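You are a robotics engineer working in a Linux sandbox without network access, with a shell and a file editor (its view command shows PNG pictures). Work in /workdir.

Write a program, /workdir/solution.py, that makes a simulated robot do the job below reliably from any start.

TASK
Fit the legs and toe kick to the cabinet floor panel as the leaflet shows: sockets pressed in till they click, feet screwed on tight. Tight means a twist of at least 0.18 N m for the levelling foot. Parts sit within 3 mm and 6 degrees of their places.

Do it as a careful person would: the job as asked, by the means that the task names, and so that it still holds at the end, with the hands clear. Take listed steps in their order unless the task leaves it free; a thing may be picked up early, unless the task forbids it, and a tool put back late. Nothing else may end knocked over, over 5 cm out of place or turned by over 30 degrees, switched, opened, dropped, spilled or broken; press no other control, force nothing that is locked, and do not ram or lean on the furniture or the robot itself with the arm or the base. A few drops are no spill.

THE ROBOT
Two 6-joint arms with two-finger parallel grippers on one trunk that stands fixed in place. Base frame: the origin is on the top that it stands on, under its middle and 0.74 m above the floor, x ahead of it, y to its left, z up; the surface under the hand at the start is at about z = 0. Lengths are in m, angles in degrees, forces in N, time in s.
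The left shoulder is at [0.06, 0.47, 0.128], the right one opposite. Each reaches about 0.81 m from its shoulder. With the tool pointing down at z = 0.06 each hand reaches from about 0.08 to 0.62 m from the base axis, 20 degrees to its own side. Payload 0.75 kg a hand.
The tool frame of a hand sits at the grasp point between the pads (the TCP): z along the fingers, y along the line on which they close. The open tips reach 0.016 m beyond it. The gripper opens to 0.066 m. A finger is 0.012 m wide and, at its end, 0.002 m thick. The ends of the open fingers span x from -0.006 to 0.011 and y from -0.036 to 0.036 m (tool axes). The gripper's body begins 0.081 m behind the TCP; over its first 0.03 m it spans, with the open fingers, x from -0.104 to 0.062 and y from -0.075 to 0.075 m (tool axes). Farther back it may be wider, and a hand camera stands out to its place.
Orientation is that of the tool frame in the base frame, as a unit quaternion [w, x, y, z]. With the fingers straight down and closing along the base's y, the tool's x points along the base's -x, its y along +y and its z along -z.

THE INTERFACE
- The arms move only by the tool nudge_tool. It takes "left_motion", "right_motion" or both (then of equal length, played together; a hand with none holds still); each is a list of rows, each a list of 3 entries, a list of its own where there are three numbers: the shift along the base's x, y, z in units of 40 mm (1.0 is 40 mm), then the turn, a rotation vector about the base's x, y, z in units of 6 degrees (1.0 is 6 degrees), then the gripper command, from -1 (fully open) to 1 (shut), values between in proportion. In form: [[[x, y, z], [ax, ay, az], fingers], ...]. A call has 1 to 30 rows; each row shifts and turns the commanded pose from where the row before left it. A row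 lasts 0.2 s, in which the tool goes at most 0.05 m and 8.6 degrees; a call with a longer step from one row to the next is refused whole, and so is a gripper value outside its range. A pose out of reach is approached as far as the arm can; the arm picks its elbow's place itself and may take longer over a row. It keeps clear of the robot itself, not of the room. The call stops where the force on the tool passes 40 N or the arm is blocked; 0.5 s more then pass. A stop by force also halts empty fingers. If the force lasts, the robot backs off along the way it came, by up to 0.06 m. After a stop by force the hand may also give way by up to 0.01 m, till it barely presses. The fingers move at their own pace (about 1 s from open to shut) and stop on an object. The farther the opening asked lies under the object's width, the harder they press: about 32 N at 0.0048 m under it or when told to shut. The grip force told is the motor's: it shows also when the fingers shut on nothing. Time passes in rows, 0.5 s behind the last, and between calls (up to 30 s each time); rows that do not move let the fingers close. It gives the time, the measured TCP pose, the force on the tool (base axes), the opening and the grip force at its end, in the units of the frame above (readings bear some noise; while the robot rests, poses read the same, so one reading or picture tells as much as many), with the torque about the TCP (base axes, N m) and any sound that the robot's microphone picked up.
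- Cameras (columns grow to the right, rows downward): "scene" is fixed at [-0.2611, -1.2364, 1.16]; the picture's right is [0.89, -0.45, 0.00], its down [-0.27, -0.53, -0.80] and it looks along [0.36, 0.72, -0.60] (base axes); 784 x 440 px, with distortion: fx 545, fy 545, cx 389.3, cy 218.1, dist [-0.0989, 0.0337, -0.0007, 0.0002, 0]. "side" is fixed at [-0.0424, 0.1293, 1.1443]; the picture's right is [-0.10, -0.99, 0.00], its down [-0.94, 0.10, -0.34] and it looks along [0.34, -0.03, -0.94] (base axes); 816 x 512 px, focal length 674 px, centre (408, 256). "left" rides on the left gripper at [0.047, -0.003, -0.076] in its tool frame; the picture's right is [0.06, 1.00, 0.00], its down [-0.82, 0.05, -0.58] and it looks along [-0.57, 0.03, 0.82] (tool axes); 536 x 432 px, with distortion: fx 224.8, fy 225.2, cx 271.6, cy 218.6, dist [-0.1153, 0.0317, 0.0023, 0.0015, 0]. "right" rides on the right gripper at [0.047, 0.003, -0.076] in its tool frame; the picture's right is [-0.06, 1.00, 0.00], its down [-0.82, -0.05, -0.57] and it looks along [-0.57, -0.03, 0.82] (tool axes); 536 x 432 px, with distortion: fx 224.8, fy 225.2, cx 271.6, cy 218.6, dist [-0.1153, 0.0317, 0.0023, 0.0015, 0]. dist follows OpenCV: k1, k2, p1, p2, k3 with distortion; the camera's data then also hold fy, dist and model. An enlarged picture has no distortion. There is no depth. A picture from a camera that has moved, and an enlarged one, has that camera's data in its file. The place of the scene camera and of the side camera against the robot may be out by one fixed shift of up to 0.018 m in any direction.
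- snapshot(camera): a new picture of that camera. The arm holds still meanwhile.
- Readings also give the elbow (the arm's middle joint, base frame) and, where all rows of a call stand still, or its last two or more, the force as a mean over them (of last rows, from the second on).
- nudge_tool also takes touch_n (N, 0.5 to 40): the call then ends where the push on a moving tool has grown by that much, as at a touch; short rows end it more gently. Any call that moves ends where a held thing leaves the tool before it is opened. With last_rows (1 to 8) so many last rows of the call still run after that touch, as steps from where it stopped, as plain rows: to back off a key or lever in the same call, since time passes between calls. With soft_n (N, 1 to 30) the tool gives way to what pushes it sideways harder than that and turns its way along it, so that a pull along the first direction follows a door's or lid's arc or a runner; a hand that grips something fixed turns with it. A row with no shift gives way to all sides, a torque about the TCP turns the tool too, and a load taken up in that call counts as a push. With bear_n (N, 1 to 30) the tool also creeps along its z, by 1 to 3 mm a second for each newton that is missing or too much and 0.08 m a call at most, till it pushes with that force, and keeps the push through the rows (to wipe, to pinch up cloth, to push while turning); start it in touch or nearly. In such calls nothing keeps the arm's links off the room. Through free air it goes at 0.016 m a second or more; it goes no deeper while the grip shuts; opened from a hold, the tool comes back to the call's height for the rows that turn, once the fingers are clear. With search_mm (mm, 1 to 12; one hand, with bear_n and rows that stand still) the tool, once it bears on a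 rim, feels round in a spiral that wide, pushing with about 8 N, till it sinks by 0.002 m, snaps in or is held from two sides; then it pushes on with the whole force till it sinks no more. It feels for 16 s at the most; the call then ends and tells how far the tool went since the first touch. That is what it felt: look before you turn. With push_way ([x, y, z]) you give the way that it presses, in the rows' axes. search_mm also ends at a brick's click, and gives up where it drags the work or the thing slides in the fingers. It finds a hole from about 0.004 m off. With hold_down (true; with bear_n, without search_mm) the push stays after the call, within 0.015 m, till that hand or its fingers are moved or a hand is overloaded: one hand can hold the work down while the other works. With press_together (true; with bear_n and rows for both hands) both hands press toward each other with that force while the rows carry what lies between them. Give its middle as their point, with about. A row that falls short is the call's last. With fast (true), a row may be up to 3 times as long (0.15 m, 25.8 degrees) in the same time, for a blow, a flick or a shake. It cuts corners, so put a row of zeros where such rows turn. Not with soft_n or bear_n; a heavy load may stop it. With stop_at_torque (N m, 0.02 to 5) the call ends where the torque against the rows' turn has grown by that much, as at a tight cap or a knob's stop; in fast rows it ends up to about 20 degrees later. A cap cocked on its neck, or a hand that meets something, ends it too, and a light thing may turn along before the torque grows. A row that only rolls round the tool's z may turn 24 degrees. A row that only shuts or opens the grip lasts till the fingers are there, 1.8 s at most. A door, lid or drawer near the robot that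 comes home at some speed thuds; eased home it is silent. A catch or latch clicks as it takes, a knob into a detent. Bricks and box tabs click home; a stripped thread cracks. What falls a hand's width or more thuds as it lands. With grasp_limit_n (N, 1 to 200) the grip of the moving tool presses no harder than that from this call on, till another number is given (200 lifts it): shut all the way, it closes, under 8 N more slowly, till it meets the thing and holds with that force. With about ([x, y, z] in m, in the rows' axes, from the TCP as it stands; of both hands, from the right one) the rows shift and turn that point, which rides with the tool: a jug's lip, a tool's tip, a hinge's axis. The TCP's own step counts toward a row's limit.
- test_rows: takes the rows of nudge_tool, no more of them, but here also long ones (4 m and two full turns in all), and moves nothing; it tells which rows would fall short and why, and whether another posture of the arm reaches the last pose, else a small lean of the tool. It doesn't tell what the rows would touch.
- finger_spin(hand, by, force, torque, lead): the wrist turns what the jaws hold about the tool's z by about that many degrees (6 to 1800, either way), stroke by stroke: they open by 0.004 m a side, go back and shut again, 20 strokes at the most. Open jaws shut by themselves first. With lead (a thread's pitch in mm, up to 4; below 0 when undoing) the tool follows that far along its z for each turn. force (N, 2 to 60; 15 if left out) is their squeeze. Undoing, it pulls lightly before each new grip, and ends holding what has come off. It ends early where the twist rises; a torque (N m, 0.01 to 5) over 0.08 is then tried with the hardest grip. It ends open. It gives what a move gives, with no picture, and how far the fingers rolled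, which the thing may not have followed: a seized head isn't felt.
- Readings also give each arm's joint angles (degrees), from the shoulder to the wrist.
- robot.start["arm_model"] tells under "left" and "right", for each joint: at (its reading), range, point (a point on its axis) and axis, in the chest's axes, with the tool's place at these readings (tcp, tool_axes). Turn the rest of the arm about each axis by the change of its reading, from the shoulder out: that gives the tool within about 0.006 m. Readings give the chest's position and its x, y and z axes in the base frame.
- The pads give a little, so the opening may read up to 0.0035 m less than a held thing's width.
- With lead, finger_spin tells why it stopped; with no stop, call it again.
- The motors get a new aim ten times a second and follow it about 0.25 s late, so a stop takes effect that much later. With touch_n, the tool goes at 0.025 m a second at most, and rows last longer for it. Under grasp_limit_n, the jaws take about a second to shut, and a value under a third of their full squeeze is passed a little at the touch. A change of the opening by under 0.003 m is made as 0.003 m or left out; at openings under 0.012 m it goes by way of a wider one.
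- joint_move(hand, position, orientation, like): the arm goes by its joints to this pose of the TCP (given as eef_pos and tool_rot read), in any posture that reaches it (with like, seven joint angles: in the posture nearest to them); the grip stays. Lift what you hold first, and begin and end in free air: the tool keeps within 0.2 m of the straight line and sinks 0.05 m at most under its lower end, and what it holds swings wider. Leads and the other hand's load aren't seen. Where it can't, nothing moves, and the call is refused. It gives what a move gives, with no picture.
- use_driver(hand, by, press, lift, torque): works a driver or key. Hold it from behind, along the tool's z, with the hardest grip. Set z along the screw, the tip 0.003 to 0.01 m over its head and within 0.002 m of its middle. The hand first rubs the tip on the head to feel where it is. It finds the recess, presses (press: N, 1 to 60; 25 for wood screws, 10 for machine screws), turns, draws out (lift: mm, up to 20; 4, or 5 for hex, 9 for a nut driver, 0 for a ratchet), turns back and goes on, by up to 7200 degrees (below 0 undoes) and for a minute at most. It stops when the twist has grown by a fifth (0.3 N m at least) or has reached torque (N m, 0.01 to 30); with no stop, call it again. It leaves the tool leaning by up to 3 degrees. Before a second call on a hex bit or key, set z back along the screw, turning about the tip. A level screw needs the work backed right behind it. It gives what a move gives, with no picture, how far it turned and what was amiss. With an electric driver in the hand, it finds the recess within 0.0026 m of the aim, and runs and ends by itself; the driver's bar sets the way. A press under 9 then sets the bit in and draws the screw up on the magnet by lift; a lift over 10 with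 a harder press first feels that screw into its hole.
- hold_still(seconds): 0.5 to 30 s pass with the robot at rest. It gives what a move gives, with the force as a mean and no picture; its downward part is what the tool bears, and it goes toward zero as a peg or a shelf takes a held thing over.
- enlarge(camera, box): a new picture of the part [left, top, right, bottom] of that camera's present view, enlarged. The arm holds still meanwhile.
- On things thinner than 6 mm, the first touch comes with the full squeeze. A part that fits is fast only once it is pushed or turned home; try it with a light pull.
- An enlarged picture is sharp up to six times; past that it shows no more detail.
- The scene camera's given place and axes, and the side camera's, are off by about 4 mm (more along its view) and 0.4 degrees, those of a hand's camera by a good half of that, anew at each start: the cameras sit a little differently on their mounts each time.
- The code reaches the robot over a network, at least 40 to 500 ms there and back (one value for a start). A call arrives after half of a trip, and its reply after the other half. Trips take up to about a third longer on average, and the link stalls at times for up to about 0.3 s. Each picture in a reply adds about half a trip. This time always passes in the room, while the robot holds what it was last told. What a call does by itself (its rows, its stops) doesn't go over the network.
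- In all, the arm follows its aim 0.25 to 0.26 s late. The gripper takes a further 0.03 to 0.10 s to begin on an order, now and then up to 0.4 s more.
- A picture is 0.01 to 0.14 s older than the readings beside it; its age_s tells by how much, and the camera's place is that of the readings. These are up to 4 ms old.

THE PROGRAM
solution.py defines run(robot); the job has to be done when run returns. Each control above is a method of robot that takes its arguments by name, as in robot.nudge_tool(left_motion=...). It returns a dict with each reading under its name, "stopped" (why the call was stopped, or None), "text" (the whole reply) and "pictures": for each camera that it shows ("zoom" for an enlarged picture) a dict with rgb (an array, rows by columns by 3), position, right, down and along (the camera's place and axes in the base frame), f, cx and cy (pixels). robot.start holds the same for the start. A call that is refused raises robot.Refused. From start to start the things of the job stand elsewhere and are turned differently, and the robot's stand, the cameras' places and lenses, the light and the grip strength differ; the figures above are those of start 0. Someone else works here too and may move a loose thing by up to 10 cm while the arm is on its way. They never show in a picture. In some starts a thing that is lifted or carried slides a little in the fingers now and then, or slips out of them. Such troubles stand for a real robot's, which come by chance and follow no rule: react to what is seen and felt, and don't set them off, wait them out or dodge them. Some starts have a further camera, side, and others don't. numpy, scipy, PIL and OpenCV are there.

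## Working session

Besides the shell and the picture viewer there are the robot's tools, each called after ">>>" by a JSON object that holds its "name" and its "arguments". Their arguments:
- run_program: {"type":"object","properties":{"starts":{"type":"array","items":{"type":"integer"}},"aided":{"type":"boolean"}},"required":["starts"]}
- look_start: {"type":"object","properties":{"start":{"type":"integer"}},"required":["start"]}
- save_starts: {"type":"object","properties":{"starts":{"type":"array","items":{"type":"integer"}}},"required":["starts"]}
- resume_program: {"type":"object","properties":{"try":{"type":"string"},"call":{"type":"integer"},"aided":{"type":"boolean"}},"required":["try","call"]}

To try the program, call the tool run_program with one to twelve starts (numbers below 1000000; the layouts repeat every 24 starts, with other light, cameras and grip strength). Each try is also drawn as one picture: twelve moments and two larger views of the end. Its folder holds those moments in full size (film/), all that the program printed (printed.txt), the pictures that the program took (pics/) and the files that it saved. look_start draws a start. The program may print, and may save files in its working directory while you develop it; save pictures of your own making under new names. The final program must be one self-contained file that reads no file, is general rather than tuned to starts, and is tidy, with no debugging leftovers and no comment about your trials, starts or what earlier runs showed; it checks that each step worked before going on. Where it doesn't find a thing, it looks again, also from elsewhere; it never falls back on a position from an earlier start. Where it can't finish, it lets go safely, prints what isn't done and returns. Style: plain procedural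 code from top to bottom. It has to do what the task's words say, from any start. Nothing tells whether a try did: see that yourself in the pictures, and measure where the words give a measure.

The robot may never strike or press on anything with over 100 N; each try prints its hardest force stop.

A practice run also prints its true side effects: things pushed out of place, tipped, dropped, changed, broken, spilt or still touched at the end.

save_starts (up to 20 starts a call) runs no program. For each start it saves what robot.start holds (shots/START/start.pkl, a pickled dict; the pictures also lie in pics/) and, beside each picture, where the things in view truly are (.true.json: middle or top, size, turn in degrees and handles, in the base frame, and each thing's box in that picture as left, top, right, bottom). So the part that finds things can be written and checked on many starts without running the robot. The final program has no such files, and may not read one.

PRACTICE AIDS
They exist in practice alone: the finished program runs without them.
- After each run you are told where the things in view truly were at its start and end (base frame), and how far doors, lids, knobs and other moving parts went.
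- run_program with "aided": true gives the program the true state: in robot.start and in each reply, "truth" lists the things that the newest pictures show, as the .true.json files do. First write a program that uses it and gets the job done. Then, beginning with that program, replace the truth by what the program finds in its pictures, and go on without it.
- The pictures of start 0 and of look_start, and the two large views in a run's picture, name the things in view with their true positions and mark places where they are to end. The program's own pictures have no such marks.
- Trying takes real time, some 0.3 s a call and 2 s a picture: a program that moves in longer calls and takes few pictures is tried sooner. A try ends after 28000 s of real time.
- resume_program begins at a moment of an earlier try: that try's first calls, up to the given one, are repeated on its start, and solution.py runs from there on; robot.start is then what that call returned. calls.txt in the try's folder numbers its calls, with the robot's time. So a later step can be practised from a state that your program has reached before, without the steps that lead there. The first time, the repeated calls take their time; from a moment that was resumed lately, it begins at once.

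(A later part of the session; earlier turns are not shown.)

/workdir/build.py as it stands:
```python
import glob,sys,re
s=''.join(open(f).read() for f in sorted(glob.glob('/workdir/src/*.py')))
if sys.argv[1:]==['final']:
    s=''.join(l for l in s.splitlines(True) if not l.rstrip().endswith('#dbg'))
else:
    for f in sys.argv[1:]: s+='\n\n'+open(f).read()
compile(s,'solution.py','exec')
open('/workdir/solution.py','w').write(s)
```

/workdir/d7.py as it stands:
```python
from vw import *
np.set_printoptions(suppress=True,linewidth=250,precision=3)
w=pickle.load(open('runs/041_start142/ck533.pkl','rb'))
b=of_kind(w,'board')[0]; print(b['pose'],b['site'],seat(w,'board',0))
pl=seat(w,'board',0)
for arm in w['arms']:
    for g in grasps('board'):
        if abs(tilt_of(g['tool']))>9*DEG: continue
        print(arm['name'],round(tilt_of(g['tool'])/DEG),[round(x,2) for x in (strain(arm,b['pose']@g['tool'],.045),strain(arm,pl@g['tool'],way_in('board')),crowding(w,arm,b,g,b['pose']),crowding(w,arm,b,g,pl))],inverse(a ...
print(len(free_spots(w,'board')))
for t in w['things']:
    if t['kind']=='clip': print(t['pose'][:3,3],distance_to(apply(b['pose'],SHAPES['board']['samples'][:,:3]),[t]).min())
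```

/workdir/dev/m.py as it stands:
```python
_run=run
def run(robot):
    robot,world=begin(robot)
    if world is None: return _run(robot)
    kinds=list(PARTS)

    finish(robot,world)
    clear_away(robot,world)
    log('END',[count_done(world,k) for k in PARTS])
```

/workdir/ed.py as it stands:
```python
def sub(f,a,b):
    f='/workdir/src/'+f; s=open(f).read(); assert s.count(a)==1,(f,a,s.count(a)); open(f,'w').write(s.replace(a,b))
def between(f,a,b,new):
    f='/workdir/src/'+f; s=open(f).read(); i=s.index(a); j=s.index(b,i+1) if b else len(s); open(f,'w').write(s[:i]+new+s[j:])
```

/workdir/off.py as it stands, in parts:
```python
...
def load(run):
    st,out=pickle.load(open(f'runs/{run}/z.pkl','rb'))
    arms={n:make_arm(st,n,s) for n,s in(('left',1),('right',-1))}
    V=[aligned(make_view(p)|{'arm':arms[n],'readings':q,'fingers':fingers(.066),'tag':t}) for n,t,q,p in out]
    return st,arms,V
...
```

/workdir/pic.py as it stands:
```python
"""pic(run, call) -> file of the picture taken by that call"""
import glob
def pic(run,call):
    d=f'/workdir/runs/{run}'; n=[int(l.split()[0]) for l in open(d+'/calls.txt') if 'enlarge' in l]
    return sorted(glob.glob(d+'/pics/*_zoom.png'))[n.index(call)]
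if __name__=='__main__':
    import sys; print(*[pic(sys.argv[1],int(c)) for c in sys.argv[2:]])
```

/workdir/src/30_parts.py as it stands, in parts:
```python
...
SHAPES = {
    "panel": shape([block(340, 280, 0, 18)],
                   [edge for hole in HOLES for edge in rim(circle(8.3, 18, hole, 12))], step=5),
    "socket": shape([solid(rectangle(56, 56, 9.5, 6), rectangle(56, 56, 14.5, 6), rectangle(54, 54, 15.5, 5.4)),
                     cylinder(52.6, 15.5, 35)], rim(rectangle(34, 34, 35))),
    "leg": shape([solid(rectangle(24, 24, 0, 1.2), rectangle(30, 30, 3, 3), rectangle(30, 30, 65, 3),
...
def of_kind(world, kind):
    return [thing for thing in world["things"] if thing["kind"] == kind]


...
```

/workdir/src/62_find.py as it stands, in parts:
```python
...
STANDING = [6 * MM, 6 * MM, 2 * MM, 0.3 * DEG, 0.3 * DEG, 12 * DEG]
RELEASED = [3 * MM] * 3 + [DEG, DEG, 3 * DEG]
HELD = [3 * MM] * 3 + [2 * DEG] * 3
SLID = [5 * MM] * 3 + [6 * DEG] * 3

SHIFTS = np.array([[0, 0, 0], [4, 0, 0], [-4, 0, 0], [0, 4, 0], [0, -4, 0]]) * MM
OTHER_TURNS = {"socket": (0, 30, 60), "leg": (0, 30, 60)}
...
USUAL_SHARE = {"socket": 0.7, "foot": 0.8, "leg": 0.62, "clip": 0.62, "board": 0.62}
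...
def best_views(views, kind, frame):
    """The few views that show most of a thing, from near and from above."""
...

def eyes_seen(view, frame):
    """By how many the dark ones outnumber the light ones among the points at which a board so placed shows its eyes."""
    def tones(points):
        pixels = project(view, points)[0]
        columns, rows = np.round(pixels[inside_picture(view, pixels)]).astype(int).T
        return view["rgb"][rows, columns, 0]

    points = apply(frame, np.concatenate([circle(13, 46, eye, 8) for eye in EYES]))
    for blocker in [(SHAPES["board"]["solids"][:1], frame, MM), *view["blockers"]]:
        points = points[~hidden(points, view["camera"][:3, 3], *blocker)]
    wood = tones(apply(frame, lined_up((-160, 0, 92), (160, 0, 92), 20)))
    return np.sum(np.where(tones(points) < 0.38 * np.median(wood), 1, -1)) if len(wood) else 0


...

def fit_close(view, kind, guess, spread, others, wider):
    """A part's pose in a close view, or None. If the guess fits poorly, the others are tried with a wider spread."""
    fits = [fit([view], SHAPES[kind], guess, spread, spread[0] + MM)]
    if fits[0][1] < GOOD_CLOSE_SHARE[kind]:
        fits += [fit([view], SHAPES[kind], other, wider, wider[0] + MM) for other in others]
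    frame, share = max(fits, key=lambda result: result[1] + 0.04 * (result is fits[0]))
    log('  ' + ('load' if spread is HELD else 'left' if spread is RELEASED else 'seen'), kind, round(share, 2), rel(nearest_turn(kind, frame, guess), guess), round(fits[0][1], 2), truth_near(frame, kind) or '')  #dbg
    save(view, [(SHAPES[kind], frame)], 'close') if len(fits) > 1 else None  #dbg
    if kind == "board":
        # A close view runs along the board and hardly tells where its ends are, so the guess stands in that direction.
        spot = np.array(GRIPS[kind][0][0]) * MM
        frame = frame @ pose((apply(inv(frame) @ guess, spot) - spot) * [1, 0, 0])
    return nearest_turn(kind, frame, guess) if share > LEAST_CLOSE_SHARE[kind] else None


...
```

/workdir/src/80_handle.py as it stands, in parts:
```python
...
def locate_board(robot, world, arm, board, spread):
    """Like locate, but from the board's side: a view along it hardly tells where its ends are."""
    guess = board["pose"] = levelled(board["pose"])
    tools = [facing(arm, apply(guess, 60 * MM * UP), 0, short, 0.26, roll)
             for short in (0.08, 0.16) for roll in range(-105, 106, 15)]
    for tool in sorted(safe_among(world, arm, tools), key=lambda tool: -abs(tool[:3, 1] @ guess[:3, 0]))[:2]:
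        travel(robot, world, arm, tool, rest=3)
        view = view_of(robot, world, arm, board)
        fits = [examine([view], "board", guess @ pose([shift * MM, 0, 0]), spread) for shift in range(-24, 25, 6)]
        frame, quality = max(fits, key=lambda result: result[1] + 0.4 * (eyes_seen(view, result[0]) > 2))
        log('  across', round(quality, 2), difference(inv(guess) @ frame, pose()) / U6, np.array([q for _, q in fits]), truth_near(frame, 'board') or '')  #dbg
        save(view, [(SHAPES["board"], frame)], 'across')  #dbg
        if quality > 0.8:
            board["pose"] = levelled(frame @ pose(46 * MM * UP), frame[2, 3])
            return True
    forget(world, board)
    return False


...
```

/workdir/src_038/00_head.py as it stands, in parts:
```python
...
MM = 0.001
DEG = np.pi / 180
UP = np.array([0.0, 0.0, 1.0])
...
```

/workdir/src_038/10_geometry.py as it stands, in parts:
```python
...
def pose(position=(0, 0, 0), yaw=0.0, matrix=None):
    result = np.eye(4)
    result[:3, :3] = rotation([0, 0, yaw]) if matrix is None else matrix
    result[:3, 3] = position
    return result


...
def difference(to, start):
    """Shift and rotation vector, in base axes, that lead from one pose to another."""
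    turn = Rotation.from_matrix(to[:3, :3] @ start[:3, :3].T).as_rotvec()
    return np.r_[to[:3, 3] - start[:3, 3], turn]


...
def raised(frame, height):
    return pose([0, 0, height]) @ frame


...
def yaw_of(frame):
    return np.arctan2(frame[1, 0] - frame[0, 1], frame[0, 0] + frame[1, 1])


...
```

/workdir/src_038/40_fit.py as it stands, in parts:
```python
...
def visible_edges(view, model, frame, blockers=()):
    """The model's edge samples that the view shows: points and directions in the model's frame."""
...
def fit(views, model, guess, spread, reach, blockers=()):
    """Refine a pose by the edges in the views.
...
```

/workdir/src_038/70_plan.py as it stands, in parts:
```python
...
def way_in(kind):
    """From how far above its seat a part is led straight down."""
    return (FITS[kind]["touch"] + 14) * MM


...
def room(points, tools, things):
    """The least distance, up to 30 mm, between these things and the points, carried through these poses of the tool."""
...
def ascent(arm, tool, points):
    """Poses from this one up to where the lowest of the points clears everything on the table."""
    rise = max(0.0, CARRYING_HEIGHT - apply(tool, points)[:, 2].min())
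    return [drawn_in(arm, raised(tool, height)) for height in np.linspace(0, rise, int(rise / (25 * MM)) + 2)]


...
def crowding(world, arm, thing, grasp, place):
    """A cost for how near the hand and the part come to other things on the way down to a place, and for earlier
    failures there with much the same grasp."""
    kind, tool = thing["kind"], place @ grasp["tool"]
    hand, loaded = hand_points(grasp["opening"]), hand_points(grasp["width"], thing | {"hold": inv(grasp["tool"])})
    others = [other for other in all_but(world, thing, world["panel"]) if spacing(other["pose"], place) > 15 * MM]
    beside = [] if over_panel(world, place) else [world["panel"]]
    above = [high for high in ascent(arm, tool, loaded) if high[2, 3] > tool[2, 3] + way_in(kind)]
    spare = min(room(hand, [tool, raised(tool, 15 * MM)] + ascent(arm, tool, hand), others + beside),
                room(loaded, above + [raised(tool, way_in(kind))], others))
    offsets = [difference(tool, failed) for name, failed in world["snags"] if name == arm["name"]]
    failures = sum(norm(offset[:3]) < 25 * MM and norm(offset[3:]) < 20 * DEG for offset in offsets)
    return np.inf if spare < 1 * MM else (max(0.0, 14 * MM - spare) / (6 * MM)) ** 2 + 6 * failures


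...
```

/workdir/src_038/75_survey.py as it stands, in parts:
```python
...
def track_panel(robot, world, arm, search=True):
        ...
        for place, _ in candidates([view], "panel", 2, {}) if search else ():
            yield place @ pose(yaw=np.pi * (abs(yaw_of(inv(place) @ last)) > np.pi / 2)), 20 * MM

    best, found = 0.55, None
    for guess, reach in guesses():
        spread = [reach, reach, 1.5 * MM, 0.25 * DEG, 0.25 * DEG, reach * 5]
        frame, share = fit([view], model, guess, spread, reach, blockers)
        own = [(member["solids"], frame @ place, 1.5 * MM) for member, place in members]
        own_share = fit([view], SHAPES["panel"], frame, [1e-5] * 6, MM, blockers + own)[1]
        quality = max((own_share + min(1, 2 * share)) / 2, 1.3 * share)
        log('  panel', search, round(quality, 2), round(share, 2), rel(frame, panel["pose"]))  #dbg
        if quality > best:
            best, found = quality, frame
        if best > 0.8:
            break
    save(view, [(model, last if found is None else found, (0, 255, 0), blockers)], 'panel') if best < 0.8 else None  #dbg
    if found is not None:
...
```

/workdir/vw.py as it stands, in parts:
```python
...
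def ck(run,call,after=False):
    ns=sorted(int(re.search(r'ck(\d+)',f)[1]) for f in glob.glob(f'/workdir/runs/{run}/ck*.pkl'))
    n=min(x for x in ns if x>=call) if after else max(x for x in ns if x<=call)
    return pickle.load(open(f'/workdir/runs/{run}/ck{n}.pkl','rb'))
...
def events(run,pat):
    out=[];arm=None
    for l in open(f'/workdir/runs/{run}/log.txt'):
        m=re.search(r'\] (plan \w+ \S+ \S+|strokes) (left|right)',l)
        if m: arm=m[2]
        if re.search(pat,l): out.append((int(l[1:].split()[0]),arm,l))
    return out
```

```bash
cd /workdir && cp -r src src_041 && cat > e.py <<'EOF'
from ed import *
between('62_find.py','def eyes_seen','def fit_close','''def eyes_seen(views, frame):
    """How many more edge points are found at the eyes of a board so placed than plain wood would give."""
    samples = SHAPES["board"]["samples"]
    eyes = SHAPES["board"] | {"samples": samples[samples[:, 1] < -8.2 * MM]}
    return sum(len(visible_edges(view, eyes, frame)) * (fit([view], eyes, frame, FIXED, 1.5 * MM)[1] - 0.18)
               for view in views)


def examine(views, kind, guess, spread=STANDING, blockers=()):
    """Fit a standing part near the guess. Gives its pose and its quality: how well it fits, 1 being as usual.

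    Which way round a board stands is told by its eyes.
    """
    views = [view | {"blockers": [*view["blockers"], *blockers]} for view in best_views(views, kind, guess)]
    fits = [fit(views, SHAPES[kind], guess @ pose(yaw=turn * DEG), spread, 7 * MM)
            for turn in OTHER_TURNS.get(kind, (0,))]
    frame, share = max(fits, key=lambda result: result[1])
    if kind == "board":
        twin = fit(views, SHAPES[kind], frame @ pose(yaw=np.pi), spread, 7 * MM)
        frame, share = max((frame, share), twin, key=lambda result: eyes_seen(views, result[0]))
    return frame, share / USUAL_SHARE[kind]


''')
sub('62_find.py','SLID = [5 * MM] * 3 + [6 * DEG] * 3\n','SLID = [5 * MM] * 3 + [6 * DEG] * 3\nFIXED = [1e-5] * 6\n')
sub('75_survey.py','frame, [1e-5] * 6, MM,','frame, FIXED, MM,')
sub('80_handle.py','result[1] + 0.4 * (eyes_seen(view, result[0]) > 2))','result[1] + eyes_seen([view], result[0]) / 60)')
sub('80_handle.py',"np.array([q for _, q in fits]), truth_near","round(eyes_seen([view], frame)), np.array([q for _, q in fits]), truth_near")
sub('70_plan.py','''    spare = min(room(hand, [tool, raised(tool, 15 * MM)] + ascent(arm, tool, hand), others + beside),
                room(loaded, above + [raised(tool, way_in(kind))], others))
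''','''    spare = room(loaded, above + [raised(tool, way_in(kind))], others)
    spare = min(max(spare, 2 * MM) if place is thing["pose"] else spare,
                room(hand, [tool, raised(tool, 15 * MM)] + ascent(arm, tool, hand), others + beside))
''')
EOF
cat ed.py; python e.py && python build.py dev/h.py dev/m.py && grep -n "def eyes_seen" -A28 src/62_find.py | head -40; python d7.py | sed -n 9,12p
```

```text
def sub(f,a,b):
    f='/workdir/src/'+f; s=open(f).read(); assert s.count(a)==1,(f,a,s.count(a)); open(f,'w').write(s.replace(a,b))
def between(f,a,b,new):
    f='/workdir/src/'+f; s=open(f).read(); i=s.index(a); j=s.index(b,i+1) if b else len(s); open(f,'w').write(s[:i]+new+s[j:])
32:def eyes_seen(views, frame):
33-    """How many more edge points are found at the eyes of a board so placed than plain wood would give."""
34-    samples = SHAPES["board"]["samples"]
35-    eyes = SHAPES["board"] | {"samples": samples[samples[:, 1] < -8.2 * MM]}
36-    return sum(len(visible_edges(view, eyes, frame)) * (fit([view], eyes, frame, FIXED, 1.5 * MM)[1] - 0.18)
37-               for view in views)
38-
39-
40-def examine(views, kind, guess, spread=STANDING, blockers=()):
41-    """Fit a standing part near the guess. Gives its pose and its quality: how well it fits, 1 being as usual.
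42-
43-    Which way round a board stands is told by its eyes.
44-    """
45-    views = [view | {"blockers": [*view["blockers"], *blockers]} for view in best_views(views, kind, guess)]
46-    fits = [fit(views, SHAPES[kind], guess @ pose(yaw=turn * DEG), spread, 7 * MM)
47-            for turn in OTHER_TURNS.get(kind, (0,))]
48-    frame, share = max(fits, key=lambda result: result[1])
49-    if kind == "board":
50-        twin = fit(views, SHAPES[kind], frame @ pose(yaw=np.pi), spread, 7 * MM)
51-        frame, share = max((frame, share), twin, key=lambda result: eyes_seen(views, result[0]))
52-    return frame, share / USUAL_SHARE[kind]
53-
54-
55-def fit_close(view, kind, guess, spread, others, wider):
56-    """A part's pose in a close view, or None. If the guess fits poorly, the others are tried with a wider spread."""
57-    fits = [fit([view], SHAPES[kind], guess, spread, spread[0] + MM)]
58-    if fits[0][1] < GOOD_CLOSE_SHARE[kind]:
59-        fits += [fit([view], SHAPES[kind], other, wider, wider[0] + MM) for other in others]
60-    frame, share = max(fits, key=lambda result: result[1] + 0.04 * (result is fits[0]))
left 8 [np.float64(0.46), np.float64(0.91), 4.0, np.float64(2.37)] -25.342402151500625 149.42527549202325
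left 8 [np.float64(0.46), np.float64(0.94), 4.0, np.float64(2.37)] -30.828260609207458 154.91870069498782
left 0 [np.float64(0.48), np.float64(0.02), 4.0, np.float64(2.37)] 152.5473278637349 -27.19868606360787
left 8 [np.float64(0.91), np.float64(0.46), 4.0, np.float64(2.37)] 149.17173939079254 -25.0812993050122
```

```bash
cd /workdir && cat > d8.py <<'EOF'
from vw import *
from multiprocessing import Pool
np.set_printoptions(suppress=True,linewidth=250,precision=1)
def one(e):
    run,c,ins,g,v=e
    out=[]
    for t in (0,np.pi):
        guess=g@pose(yaw=t)
        fits = [examine([v], "board", guess @ pose([shift * MM, 0, 0]), RELEASED if ins else STANDING) for shift in range(-24, 25, 6)]
        sc=[q+eyes_seen([v],f)/60 for f,q in fits]
        f,q=fits[int(np.argmax(sc))]
        rival=max([s for s,(f2,_) in zip(sc,fits) if abs(yaw_of(inv(f)@f2))>1]+[-9])
        d=difference(inv(g)@f,pose())
        out.append(f'q{q:.2f} e{eyes_seen([v],f):4.0f} m{min(max(sc)-rival,9):.1f} x{d[0]/MM:5.1f} y{d[1]/MM:4.1f} t{d[5]/DEG:4.0f}')
    return f'{run[:3]}/{run[9:]} {c} {int(ins)} '+' | '.join(out)
if __name__=='__main__':
    r=pickle.load(open('across.pkl','rb'))
    with Pool(2) as p: print('\n'.join(p.map(one,r)))
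EOF
time OMP_NUM_THREADS=1 python d8.py > d8.txt; awk 'NR%3==0' d8.txt | head -30; grep 142 d8.txt; echo; grep -E 't *-?1[78]' d8.txt; echo; grep -E 'm0\.[0-3]' d8.txt
```

```text
038/105 511 0 q1.28 e  61 m1.0 x -1.4 y 0.9 t  -0 | q1.28 e  60 m1.3 x -1.4 y 1.0 t  -0
038/106 425 0 q0.97 e  51 m1.1 x  0.3 y-0.5 t  -0 | q0.97 e  51 m1.1 x  0.3 y-0.5 t  -0
038/106 792 1 q1.31 e  36 m0.6 x  3.3 y 1.4 t   0 | q1.31 e  36 m0.6 x  3.4 y 1.5 t   0
038/106 833 1 q1.30 e  37 m0.6 x  3.8 y 1.2 t   1 | q1.29 e  38 m0.6 x  3.7 y 1.3 t   0
038/106 868 1 q1.30 e  36 m0.6 x  3.5 y 1.9 t   0 | q1.31 e  35 m0.6 x  3.8 y 2.0 t   0
038/107 378 1 q1.20 e  63 m1.0 x -4.1 y 0.3 t  -0 | q1.21 e  56 m0.9 x -3.7 y 0.0 t   0
038/108 449 1 q1.26 e  63 m1.6 x -2.9 y 1.4 t  -0 | q0.81 e  35 m0.6 x -2.8 y 0.6 t  -0
038/110 424 1 q1.36 e   0 m9.0 x  1.0 y-1.0 t   0 | q1.36 e   0 m9.0 x  1.0 y-1.0 t   0
038/113 398 0 q1.20 e  40 m0.7 x -0.0 y-0.1 t  -0 | q1.18 e  39 m0.6 x -0.1 y-0.1 t   0
038/113 701 1 q1.27 e  27 m0.5 x -0.1 y 0.5 t  -0 | q1.20 e  26 m0.4 x  5.2 y-1.1 t  -0
038/114 396 1 q1.26 e  65 m1.1 x -3.5 y-0.5 t  -0 | q1.26 e  62 m1.1 x -3.4 y-0.5 t  -0
038/115 332 0 q1.03 e  39 m0.6 x -3.0 y 0.7 t   0 | q1.03 e  38 m0.6 x -3.2 y 0.9 t   0
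038/116 464 0 q1.14 e  61 m1.3 x  0.5 y 0.4 t  -0 | q1.18 e  65 m1.4 x  0.4 y 0.4 t  -0
038/117 420 0 q0.94 e  41 m9.0 x  0.2 y 0.3 t   0 | q0.94 e  42 m9.0 x  0.2 y 0.3 t   0
038/117 466 1 q1.04 e   0 m9.0 x  2.7 y 0.6 t  -1 | q1.05 e   0 m9.0 x  2.8 y 0.3 t  -1
038/97 379 1 q1.32 e  55 m0.9 x -1.9 y 1.7 t  -0 | q1.31 e  48 m0.9 x -1.6 y 1.6 t  -0
038/98 472 0 q1.15 e  41 m0.8 x -0.1 y-0.0 t  -0 | q1.14 e  41 m0.8 x -0.1 y-0.0 t  -0
038/98 825 1 q1.12 e   0 m9.0 x  0.7 y 0.6 t   0 | q1.12 e   0 m9.0 x  0.7 y 0.6 t   0
041/120 730 1 q1.34 e  40 m0.7 x  2.2 y-0.3 t   0 | q1.32 e  34 m0.6 x  2.5 y-0.5 t   0
041/122 438 0 q1.09 e  36 m0.7 x  0.4 y-1.2 t   0 | q1.11 e  41 m0.8 x  0.6 y-1.1 t   0
041/123 417 0 q1.21 e  75 m9.0 x -1.6 y-0.9 t  -0 | q1.21 e  75 m9.0 x -1.6 y-0.9 t  -0
041/123 466 1 q1.21 e  23 m0.4 x -4.4 y 2.5 t  -0 | q1.27 e  40 m0.7 x -4.1 y 2.7 t   0
041/124 431 1 q1.39 e   0 m9.0 x  1.1 y-1.9 t  -0 | q1.40 e   0 m9.0 x  0.8 y-2.0 t   0
041/125 425 1 q1.20 e  38 m0.5 x -1.8 y-0.6 t   0 | q1.21 e  37 m0.5 x -1.4 y-0.5 t   0
041/128 403 1 q1.23 e  64 m1.2 x -2.7 y 1.1 t  -0 | q1.17 e  53 m0.9 x -2.2 y 0.9 t   0
041/129 426 0 q1.25 e  63 m1.1 x  0.9 y-0.8 t  -0 | q1.24 e  63 m1.2 x  0.9 y-0.8 t  -0
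041/129 715 1 q1.25 e  42 m0.8 x  0.5 y 1.3 t   0 | q1.19 e  38 m0.6 x  4.0 y-0.1 t  -0
041/130 432 1 q1.14 e   0 m9.0 x  0.2 y-1.1 t  -0 | q1.14 e   0 m9.0 x  0.3 y-1.1 t  -0
041/133 453 0 q1.12 e  75 m9.0 x -1.7 y-0.2 t  -0 | q1.12 e  75 m9.0 x -1.8 y-0.2 t  -0
041/135 385 0 q0.93 e  40 m0.9 x  1.8 y 0.0 t  -0 | q0.93 e  39 m0.9 x  1.9 y-0.0 t  -0
041/142 499 0 q0.92 e  43 m0.7 x-24.0 y 1.1 t-180 | q0.92 e  43 m0.7 x-24.0 y 1.1 t-180
041/142 501 0 q0.97 e  47 m0.8 x  0.3 y-1.1 t   0 | q1.00 e  24 m0.5 x  0.8 y-1.4 t   0
041/142 503 0 q1.01 e  12 m0.2 x-16.4 y 1.4 t-180 | q1.01 e  12 m0.2 x-16.4 y 1.3 t-180
041/142 505 0 q0.97 e  18 m0.3 x-25.1 y 1.5 t-180 | q0.96 e  12 m0.2 x-25.0 y 1.2 t-180
041/142 533 1 q1.11 e  43 m0.7 x -1.7 y-4.8 t-180 | q1.12 e  43 m0.6 x -1.7 y-4.8 t-180

041/142 499 0 q0.92 e  43 m0.7 x-24.0 y 1.1 t-180 | q0.92 e  43 m0.7 x-24.0 y 1.1 t-180
041/142 503 0 q1.01 e  12 m0.2 x-16.4 y 1.4 t-180 | q1.01 e  12 m0.2 x-16.4 y 1.3 t-180
041/142 505 0 q0.97 e  18 m0.3 x-25.1 y 1.5 t-180 | q0.96 e  12 m0.2 x-25.0 y 1.2 t-180
041/142 533 1 q1.11 e  43 m0.7 x -1.7 y-4.8 t-180 | q1.12 e  43 m0.6 x -1.7 y-4.8 t-180

038/106 886 1 q1.05 e  15 m0.1 x  4.7 y 0.8 t  -0 | q1.15 e  14 m0.2 x  3.2 y 1.3 t  -0
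041/142 503 0 q1.01 e  12 m0.2 x-16.4 y 1.4 t-180 | q1.01 e  12 m0.2 x-16.4 y 1.3 t-180
041/142 505 0 q0.97 e  18 m0.3 x-25.1 y 1.5 t-180 | q0.96 e  12 m0.2 x-25.0 y 1.2 t-180
real	1m18.646s
user	2m28.485s
sys	0m0.225s
```

```bash
cd /workdir && cat > d9.py <<'EOF'
from vw import *
from multiprocessing import Pool
np.set_printoptions(suppress=True,linewidth=250,precision=1)
def one(d):
    run=d[5:]
    c=events(run,'sightings')[0][0]; w=ck(run,c,True)
    calls=[int(l.split()[0]) for l in open(d+'/calls.txt') if 'enlarge' in l]
    vs=[view(run,k,w,66) for k in calls if k<=c]
    b=of_kind(w,'board')[0]; out=[]
    for t in (0,np.pi):
        for s in (0,5):
            f,q=examine(vs,'board',b['pose']@pose([s*MM,s/3*MM,0],t))
            bv=best_views(vs,'board',f); d=difference(inv(b['pose'])@f,pose())
            out.append(f'q{q:.2f} e{eyes_seen(bv,f):4.0f}/{eyes_seen(bv,f@pose(yaw=np.pi)):4.0f} x{d[0]/MM:4.1f} t{d[5]/DEG:4.0f}')
    return run[:3]+'/'+run[9:]+' '+' | '.join(out)
if __name__=='__main__':
    ds=[d for p in ('038','041') for d in sorted(glob.glob(f'runs/{p}_*'))]
    with Pool(2) as p: print('\n'.join(p.map(one,ds)))
EOF
time OMP_NUM_THREADS=1 python d9.py
```

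```text
038/105 q1.25 e  11/ -34 x 0.1 t   0 | q1.25 e  10/ -35 x 0.1 t   0 | q1.21 e  12/ -41 x 0.2 t  -0 | q1.21 e  12/ -41 x 0.2 t  -0
038/106 q1.16 e 154/  23 x-0.1 t   0 | q1.14 e 151/   2 x 0.0 t   0 | q1.28 e  81/   2 x-0.1 t   0 | q1.29 e  84/   2 x 0.0 t   0
038/107 q1.16 e  60/  -6 x 0.0 t   0 | q1.17 e  61/  -6 x 0.1 t   0 | q1.16 e  58/  -7 x-0.0 t   0 | q1.16 e  61/  -7 x 0.0 t   0
038/108 q1.12 e 119/  -2 x 0.1 t   0 | q1.21 e 116/  -2 x-0.2 t   0 | q1.28 e 104/  -2 x-0.5 t  -0 | q1.28 e 104/  -2 x-0.5 t  -0
038/110 q1.22 e 153/   0 x-0.0 t   0 | q1.23 e 152/   0 x 0.0 t   0 | q1.26 e 154/  -0 x-0.1 t   0 | q1.26 e 154/  -0 x-0.1 t   0
038/113 q1.36 e  75/  25 x-0.1 t   0 | q1.32 e  68/  24 x 1.4 t  -0 | q1.31 e  79/  25 x-0.5 t  -0 | q1.31 e  79/  25 x-0.5 t  -0
038/114 q1.14 e  63/  -7 x-0.2 t  -0 | q1.14 e  62/  -6 x 0.1 t  -0 | q1.12 e  63/  -7 x-0.1 t  -0 | q1.12 e  62/  -6 x 0.1 t  -0
038/115 q1.03 e  53/  -6 x 0.5 t   0 | q1.00 e  32/  -6 x 3.6 t   0 | q1.01 e  52/  -6 x 0.7 t   0 | q0.91 e   6/  -3 x 9.0 t   0
038/116 q1.24 e  77/  -5 x-0.2 t  -0 | q1.24 e  78/  -5 x-0.0 t   0 | q1.31 e  77/  -6 x-0.6 t  -0 | q1.31 e  78/  -6 x-0.6 t  -0
038/117 q1.17 e  57/  62 x 0.2 t-180 | q1.17 e  57/  67 x 0.3 t-180 | q1.29 e  29/  60 x 0.7 t  -0 | q1.29 e  29/  59 x 0.7 t  -0
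038/97 q1.21 e  86/  -1 x 0.0 t  -0 | q1.21 e  88/  -1 x 0.1 t   0 | q1.27 e  88/  -1 x-0.0 t  -0 | q1.27 e  88/  -1 x-0.0 t   0
038/98 q1.12 e  65/  -1 x 0.1 t  -0 | q1.12 e  65/  -1 x 0.1 t  -0 | q1.25 e  68/  -1 x-0.3 t  -0 | q1.25 e  69/  -1 x-0.3 t  -0
041/120 q1.37 e 130/   4 x-0.9 t   0 | q1.38 e 133/   5 x-0.8 t   0 | q1.38 e 131/   4 x-0.9 t   0 | q1.23 e  50/   4 x 4.7 t   0
041/122 q1.22 e 144/  -6 x-1.2 t  -0 | q1.22 e 140/  -5 x-1.1 t  -0 | q1.28 e 146/  -1 x-1.2 t   0 | q1.28 e 146/  -1 x-1.2 t   0
041/123 q1.31 e  68/   2 x-1.0 t  -0 | q1.18 e  33/   5 x 3.6 t  -0 | q1.32 e  71/   2 x-1.4 t   0 | q1.32 e  73/   2 x-1.4 t   0
041/124 q1.14 e  87/  29 x 1.5 t  -0 | q0.99 e  34/  82 x 1.5 t 180 | q1.25 e  89/  29 x 1.6 t  -0 | q1.24 e  89/  29 x 1.6 t  -0
041/125 q1.27 e  91/  -4 x-0.2 t   0 | q1.27 e  87/  -4 x-0.1 t   0 | q1.32 e  88/  -3 x-0.3 t  -0 | q1.32 e  87/  -3 x-0.3 t  -0
041/128 q1.33 e  19/ -12 x 0.3 t   0 | q1.33 e  17/ -12 x 0.6 t  -0 | q1.33 e  19/ -12 x 0.3 t   0 | q1.33 e  19/ -12 x 0.3 t   0
041/129 q1.39 e  18/ -42 x-1.0 t  -0 | q1.39 e  19/ -41 x-1.0 t  -0 | q1.30 e  17/ -39 x-0.7 t  -0 | q1.30 e  16/ -39 x-0.7 t  -0
041/130 q1.26 e  25/  -0 x-1.1 t  -0 | q1.26 e  26/  -0 x-1.0 t  -0 | q1.33 e  26/  -1 x-1.1 t  -0 | q1.27 e  13/   4 x 7.5 t   0
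041/133 q1.25 e 173/  -5 x-1.1 t  -0 | q1.25 e 172/  -5 x-1.1 t  -0 | q1.22 e 172/  -5 x-1.3 t  -0 | q1.22 e 172/  -5 x-1.3 t  -0
041/135 q1.14 e  66/   0 x 1.2 t  -0 | q1.13 e  63/   0 x 1.5 t  -0 | q1.24 e  61/   0 x 0.7 t   0 | q1.24 e  61/   0 x 0.7 t   0
041/136 q1.20 e  70/  -8 x 1.2 t  -0 | q1.20 e  69/  -8 x 1.3 t   0 | q1.20 e  68/  -8 x 1.2 t  -0 | q1.20 e  68/  -8 x 1.3 t   0
041/142 q1.23 e  77/  -1 x 0.7 t   0 | q1.23 e  76/  -1 x 0.8 t   0 | q1.32 e  78/  -2 x 0.2 t  -0 | q1.31 e  78/  -2 x 0.2 t  -0
real	0m10.459s
user	0m17.879s
sys	0m0.456s
```

```bash
cd /workdir && sed -i 's/samples\[:, 1\] < -8.2 \* MM/samples[:, 1] < -10 * MM/' src/62_find.py && python build.py dev/h.py dev/m.py && OMP_NUM_THREADS=1 python d9.py | cut -c1-110 && OMP_NUM_THREADS=1 python d8.py > d8.txt;  grep -E 't *-?1[78]' d8.txt; echo; grep -E 'm0\.[0-3]' d8.txt
```

```text
038/105 q1.25 e  11/ -26 x 0.1 t   0 | q1.25 e  10/ -26 x 0.1 t   0 | q1.21 e  12/ -27 x 0.2 t  -0 | q1.21 e  
038/106 q1.16 e  72/   2 x-0.1 t   0 | q1.14 e  73/   2 x 0.0 t   0 | q1.28 e  46/   2 x-0.1 t   0 | q1.29 e  
038/107 q1.16 e  26/  -6 x 0.0 t   0 | q1.17 e  27/  -6 x 0.1 t   0 | q1.16 e  24/  -7 x-0.0 t   0 | q1.16 e  
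038/108 q1.12 e  57/  -2 x 0.1 t   0 | q1.21 e  53/  -2 x-0.2 t   0 | q1.28 e  44/  -2 x-0.5 t  -0 | q1.28 e  
038/110 q1.22 e  72/   0 x-0.0 t   0 | q1.23 e  71/   0 x 0.0 t   0 | q1.26 e  75/  -0 x-0.1 t   0 | q1.26 e  
038/113 q1.36 e  44/   0 x-0.1 t   0 | q1.32 e  38/   1 x 1.4 t  -0 | q1.31 e  49/   1 x-0.5 t  -0 | q1.31 e  
038/114 q1.14 e  21/  -7 x-0.2 t  -0 | q1.14 e  19/  -6 x 0.1 t  -0 | q1.12 e  21/  -7 x-0.1 t  -0 | q1.12 e  
038/115 q1.03 e  17/  -6 x 0.5 t   0 | q1.00 e   9/  -6 x 3.6 t   0 | q1.01 e  15/  -6 x 0.7 t   0 | q1.04 e  
038/116 q1.24 e  33/  -5 x-0.2 t  -0 | q1.24 e  33/  -5 x-0.0 t   0 | q1.31 e  33/  -6 x-0.6 t  -0 | q1.31 e  
038/117 q1.35 e  25/  -3 x-0.0 t   0 | q1.37 e  29/  -3 x 0.1 t  -0 | q1.29 e  29/  -1 x 0.7 t  -0 | q1.29 e  
038/97 q1.21 e  41/  -1 x 0.0 t  -0 | q1.21 e  42/  -1 x 0.1 t   0 | q1.27 e  41/  -1 x-0.0 t  -0 | q1.27 e  4
038/98 q1.12 e  27/  -1 x 0.1 t  -0 | q1.12 e  27/  -1 x 0.1 t  -0 | q1.25 e  30/  -1 x-0.3 t  -0 | q1.25 e  3
041/120 q1.37 e  70/   4 x-0.9 t   0 | q1.38 e  73/   5 x-0.8 t   0 | q1.38 e  72/   4 x-0.9 t   0 | q1.23 e  
041/122 q1.22 e  77/  -6 x-1.2 t  -0 | q1.22 e  79/  -5 x-1.1 t  -0 | q1.28 e  77/  -1 x-1.2 t   0 | q1.28 e  
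041/123 q1.31 e  48/   2 x-1.0 t  -0 | q1.18 e  22/   5 x 3.6 t  -0 | q1.32 e  52/   2 x-1.4 t   0 | q1.32 e  
041/124 q1.14 e  57/  -7 x 1.5 t  -0 | q1.17 e  62/  -4 x 1.3 t  -0 | q1.25 e  59/  -8 x 1.6 t  -0 | q1.24 e  
041/125 q1.27 e  45/  -4 x-0.2 t   0 | q1.27 e  43/  -4 x-0.1 t   0 | q1.32 e  45/  -3 x-0.3 t  -0 | q1.32 e  
041/128 q1.33 e  19/  -4 x 0.3 t   0 | q1.33 e  17/  -3 x 0.6 t  -0 | q1.33 e  19/  -3 x 0.3 t   0 | q1.33 e  
041/129 q1.39 e  18/ -30 x-1.0 t  -0 | q1.39 e  19/ -30 x-1.0 t  -0 | q1.30 e  17/ -28 x-0.7 t  -0 | q1.30 e  
041/130 q1.26 e  26/  -0 x-1.1 t  -0 | q1.26 e  27/  -0 x-1.0 t  -0 | q1.33 e  26/  -1 x-1.1 t  -0 | q1.27 e  
041/133 q1.25 e  89/  -5 x-1.1 t  -0 | q1.25 e  87/  -5 x-1.1 t  -0 | q1.22 e  88/  -5 x-1.3 t  -0 | q1.22 e  
041/135 q1.14 e  26/   0 x 1.2 t  -0 | q1.13 e  23/   0 x 1.5 t  -0 | q1.24 e  23/   0 x 0.7 t   0 | q1.24 e  
041/136 q1.20 e  27/  -8 x 1.2 t  -0 | q1.20 e  27/  -8 x 1.3 t   0 | q1.20 e  26/  -8 x 1.2 t  -0 | q1.20 e  
041/142 q1.23 e  34/  -1 x 0.7 t   0 | q1.23 e  34/  -1 x 0.8 t   0 | q1.32 e  35/  -2 x 0.2 t  -0 | q1.31 e  
038/106 886 1 q1.23 e   0 m0.0 x  2.2 y 0.5 t 180 | q1.15 e   8 m0.1 x  3.2 y 1.3 t  -0
041/142 499 0 q0.92 e  27 m0.4 x-24.0 y 1.1 t-180 | q0.92 e  26 m0.4 x-24.0 y 1.1 t-180
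041/142 503 0 q1.01 e   6 m0.1 x-16.4 y 1.4 t-180 | q1.01 e   6 m0.1 x-16.4 y 1.3 t-180
041/142 505 0 q0.97 e  13 m0.2 x-25.1 y 1.5 t-180 | q0.96 e   6 m0.1 x-25.0 y 1.2 t-180
041/142 533 1 q1.11 e  26 m0.4 x -1.7 y-4.8 t-180 | q1.11 e  26 m0.3 x -1.6 y-4.8 t-180

038/105 538 1 q1.23 e  13 m0.2 x -2.9 y 2.7 t   0 | q1.22 e  11 m0.2 x -3.3 y 2.6 t  -0
038/105 832 1 q1.24 e  18 m0.1 x  3.9 y-0.6 t  -0 | q1.22 e  19 m0.3 x  4.4 y-0.9 t  -0
038/106 789 1 q1.31 e  18 m0.3 x  3.2 y 1.6 t   0 | q1.30 e  17 m0.3 x  3.3 y 1.7 t   0
038/106 792 1 q1.31 e  18 m0.3 x  3.3 y 1.4 t   0 | q1.31 e  19 m0.3 x  3.4 y 1.5 t   0
038/106 815 1 q1.29 e  15 m0.2 x  4.2 y 2.7 t   1 | q1.29 e  17 m0.3 x  4.2 y 2.9 t   1
038/106 830 1 q1.32 e  20 m0.3 x  3.6 y 1.6 t   1 | q1.33 e  21 m0.3 x  3.6 y 1.7 t   1
038/106 833 1 q1.30 e  20 m0.4 x  3.8 y 1.2 t   1 | q1.29 e  20 m0.3 x  3.7 y 1.3 t   0
038/106 850 1 q1.30 e  20 m0.3 x  3.6 y 0.9 t   1 | q1.30 e  20 m0.3 x  3.8 y 0.9 t   1
038/106 865 1 q1.33 e  16 m0.3 x  3.4 y 2.0 t   0 | q1.31 e  14 m0.2 x  3.5 y 2.1 t   0
038/106 868 1 q1.32 e  16 m0.3 x  3.7 y 1.9 t   0 | q1.31 e  17 m0.3 x  3.8 y 2.0 t   0
038/106 886 1 q1.23 e   0 m0.0 x  2.2 y 0.5 t 180 | q1.15 e   8 m0.1 x  3.2 y 1.3 t  -0
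038/107 378 1 q1.20 e  22 m0.3 x -4.1 y 0.3 t  -0 | q1.21 e  23 m0.3 x -3.7 y 0.0 t   0
038/107 650 1 q1.31 e  11 m0.2 x -0.8 y 1.5 t   0 | q1.26 e  15 m0.2 x -3.9 y 0.5 t   0
038/108 449 1 q1.26 e  25 m0.9 x -2.9 y 1.4 t  -0 | q0.81 e  11 m0.2 x -2.8 y 0.6 t  -0
038/108 732 1 q1.32 e  15 m0.3 x -0.1 y 1.2 t  -0 | q1.21 e  18 m0.2 x -3.2 y-0.3 t  -0
038/113 398 0 q1.20 e  19 m0.3 x -0.0 y-0.1 t  -0 | q1.18 e  20 m0.3 x -0.1 y-0.1 t   0
038/113 430 1 q1.18 e  19 m0.3 x -2.2 y 1.2 t  -0 | q1.20 e  20 m0.3 x -2.3 y 1.1 t  -0
038/113 701 1 q1.20 e  17 m0.3 x  4.8 y-0.9 t  -0 | q1.20 e  16 m0.2 x  5.2 y-1.1 t  -0
038/114 680 1 q1.20 e  20 m0.3 x -3.6 y-1.0 t   0 | q1.21 e  22 m0.3 x -3.7 y-1.2 t   0
038/115 332 0 q1.03 e  18 m0.2 x -3.0 y 0.7 t   0 | q1.03 e  16 m0.1 x -3.2 y 0.9 t   0
038/115 358 1 q1.25 e  16 m0.3 x -3.2 y 0.8 t   0 | q1.21 e   8 m0.2 x -2.5 y 0.5 t   0
038/115 674 1 q0.85 e   4 m0.1 x  0.1 y 0.2 t   0 | q0.86 e   4 m0.1 x  0.1 y 0.2 t   0
038/116 772 1 q1.24 e  24 m0.3 x -4.6 y 0.7 t   0 | q1.24 e  24 m0.3 x -4.8 y 0.5 t   0
038/97 647 1 q1.35 e  20 m0.3 x -0.2 y 1.4 t   0 | q1.17 e  23 m0.2 x -3.2 y 0.0 t   0
041/120 730 1 q1.34 e  16 m0.3 x  2.2 y-0.3 t   0 | q1.32 e  11 m0.2 x  2.5 y-0.5 t   0
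041/123 466 1 q1.09 e  20 m0.2 x  0.0 y 1.4 t   0 | q1.09 e  21 m0.2 x  0.8 y 1.2 t   0
041/123 759 1 q1.17 e  16 m0.2 x  5.4 y-0.1 t  -0 | q1.17 e  16 m0.2 x  5.6 y-0.3 t  -0
041/125 425 1 q1.21 e  21 m0.3 x -1.5 y-0.4 t   0 | q1.21 e  22 m0.3 x -1.4 y-0.5 t   0
041/125 700 1 q1.24 e  21 m0.3 x -6.0 y-0.7 t  -0 | q1.22 e  21 m0.3 x -6.2 y-0.9 t   0
041/128 403 1 q1.23 e  24 m0.3 x -2.7 y 1.1 t  -0 | q1.17 e  15 m0.3 x -2.2 y 0.9 t   0
041/129 715 1 q1.21 e  21 m0.4 x  4.0 y-0.0 t  -0 | q1.19 e  21 m0.3 x  4.0 y-0.1 t  -0
041/135 415 1 q1.23 e  18 m0.2 x  0.6 y 2.6 t  -0 | q1.22 e  18 m0.2 x  0.6 y 2.6 t  -0
041/135 698 1 q1.33 e  15 m0.1 x -0.2 y 3.5 t  -0 | q1.26 e  11 m0.2 x  0.3 y 3.2 t   0
041/136 679 1 q1.15 e  15 m0.3 x -1.0 y 3.1 t  -0 | q1.15 e  14 m0.3 x -1.2 y 3.2 t  -0
041/142 501 0 q0.97 e  27 m0.5 x  0.3 y-1.1 t   0 | q1.00 e  13 m0.3 x  0.8 y-1.4 t   0
041/142 503 0 q1.01 e   6 m0.1 x-16.4 y 1.4 t-180 | q1.01 e   6 m0.1 x-16.4 y 1.3 t-180
041/142 505 0 q0.97 e  13 m0.2 x-25.1 y 1.5 t-180 | q0.96 e   6 m0.1 x-25.0 y 1.2 t-180
041/142 533 1 q1.11 e  26 m0.4 x -1.7 y-4.8 t-180 | q1.11 e  26 m0.3 x -1.6 y-4.8 t-180
```

```bash
cd /workdir && cat > e.py <<'EOF'
from ed import *
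sub('80_handle.py','''        fits = [examine([view], "board", guess @ pose([shift * MM, 0, 0]), spread) for shift in range(-24, 25, 6)]
        frame, quality = max(fits, key=lambda result: result[1] + eyes_seen([view], result[0]) / 60)
''','''        frame, quality = fit_across(view, guess, spread)
''')
sub('80_handle.py',"round(eyes_seen([view], frame)), np.array([q for _, q in fits]), truth_near","round(eyes_seen([view], frame)), truth_near")
sub('62_find.py','''def fit_close(''','''def fit_across(view, guess, spread):
    """Like examine, for a side view of a board that may have slid lengthwise."""
    fits = [examine([view], "board", guess @ pose([shift * MM, 0, 0]), spread) for shift in range(-24, 25, 6)]
    way_round = max(fits, key=lambda result: result[1] + eyes_seen([view], result[0]) / 20)[0][:3, 0]
    return max((result for result in fits if result[0][:3, 0] @ way_round > 0), key=lambda result: result[1])


def fit_close(''')
EOF
python e.py && python build.py dev/h.py dev/m.py && cat > d8.py <<'EOF'
from vw import *
from multiprocessing import Pool
np.set_printoptions(suppress=True,linewidth=250,precision=1)
import importlib.util,types
src=''.join(open(f).read() for f in sorted(glob.glob('src_041/*.py')))
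O=types.ModuleType('O'); exec(src,O.__dict__)
def one(e):
    run,c,ins,g,v=e
    out=[]; sp=RELEASED if ins else STANDING
    fits = [O.examine([v], "board", g @ pose([shift * MM, 0, 0]), sp) for shift in range(-24, 25, 6)]
    f0,q0=max(fits,key=lambda r:r[1]+.4*(O.eyes_seen(v,r[0])>2))
    bad=False
    for t in (0,np.pi):
        f,q=fit_across(v,g@pose(yaw=t),sp)
        d=difference(inv(f0)@f@pose(46*MM*UP),pose(46*MM*UP)); bad|=norm(d[:2])>1*MM or abs(d[5])>1
        out.append(f'q{q:.2f} e{eyes_seen([v],f):4.0f} x{d[0]/MM:5.1f} y{d[1]/MM:4.1f} t{d[5]/DEG:4.0f}')
    return f'{"DIFF" if bad else "ok"} {run[:3]}/{run[9:]} {c} {int(ins)} q{q0:.2f} '+' | '.join(out)
if __name__=='__main__':
    r=pickle.load(open('across.pkl','rb'))
    with Pool(2) as p: print('\n'.join(p.map(one,r)))
EOF
OMP_NUM_THREADS=1 python d8.py > d8.txt; grep DIFF d8.txt; wc -l d8.txt
```

```text
DIFF 038/105 832 1 q1.33 q1.33 e  12 x -0.0 y 0.0 t  -0 | q1.31 e   5 x -1.1 y-0.6 t  -0
DIFF 038/106 886 1 q1.05 q1.05 e  10 x -0.0 y-0.0 t   0 | q1.15 e   8 x -1.4 y 0.9 t   0
DIFF 038/115 358 1 q1.25 q1.25 e  16 x  0.0 y-0.0 t  -0 | q1.21 e   8 x  1.0 y-0.4 t   0
DIFF 038/116 772 1 q1.34 q1.34 e  10 x  0.0 y-0.0 t   0 | q1.32 e   8 x  1.0 y-0.1 t   0
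DIFF 038/117 420 0 q0.94 q1.01 e   1 x 10.8 y-0.6 t  -0 | q0.95 e  38 x -0.0 y-0.0 t   0
DIFF 041/129 715 1 q1.25 q1.25 e  14 x  0.0 y 0.0 t   0 | q1.19 e  21 x  3.4 y-1.9 t  -0
DIFF 041/135 698 1 q1.33 q1.33 e  15 x -0.0 y 0.0 t   0 | q1.26 e  11 x  0.9 y-0.4 t   0
DIFF 041/142 499 0 q1.05 q0.92 e  27 x-42.4 y-0.4 t-180 | q0.92 e  26 x-42.4 y-0.4 t-180
DIFF 041/142 503 0 q1.14 q1.01 e   6 x-40.3 y 0.0 t-180 | q1.01 e   6 x-40.3 y-0.1 t-180
DIFF 041/142 505 0 q1.08 q0.99 e   4 x 12.7 y 0.3 t-180 | q0.99 e   4 x 10.8 y-0.0 t-180
100 d8.txt
```

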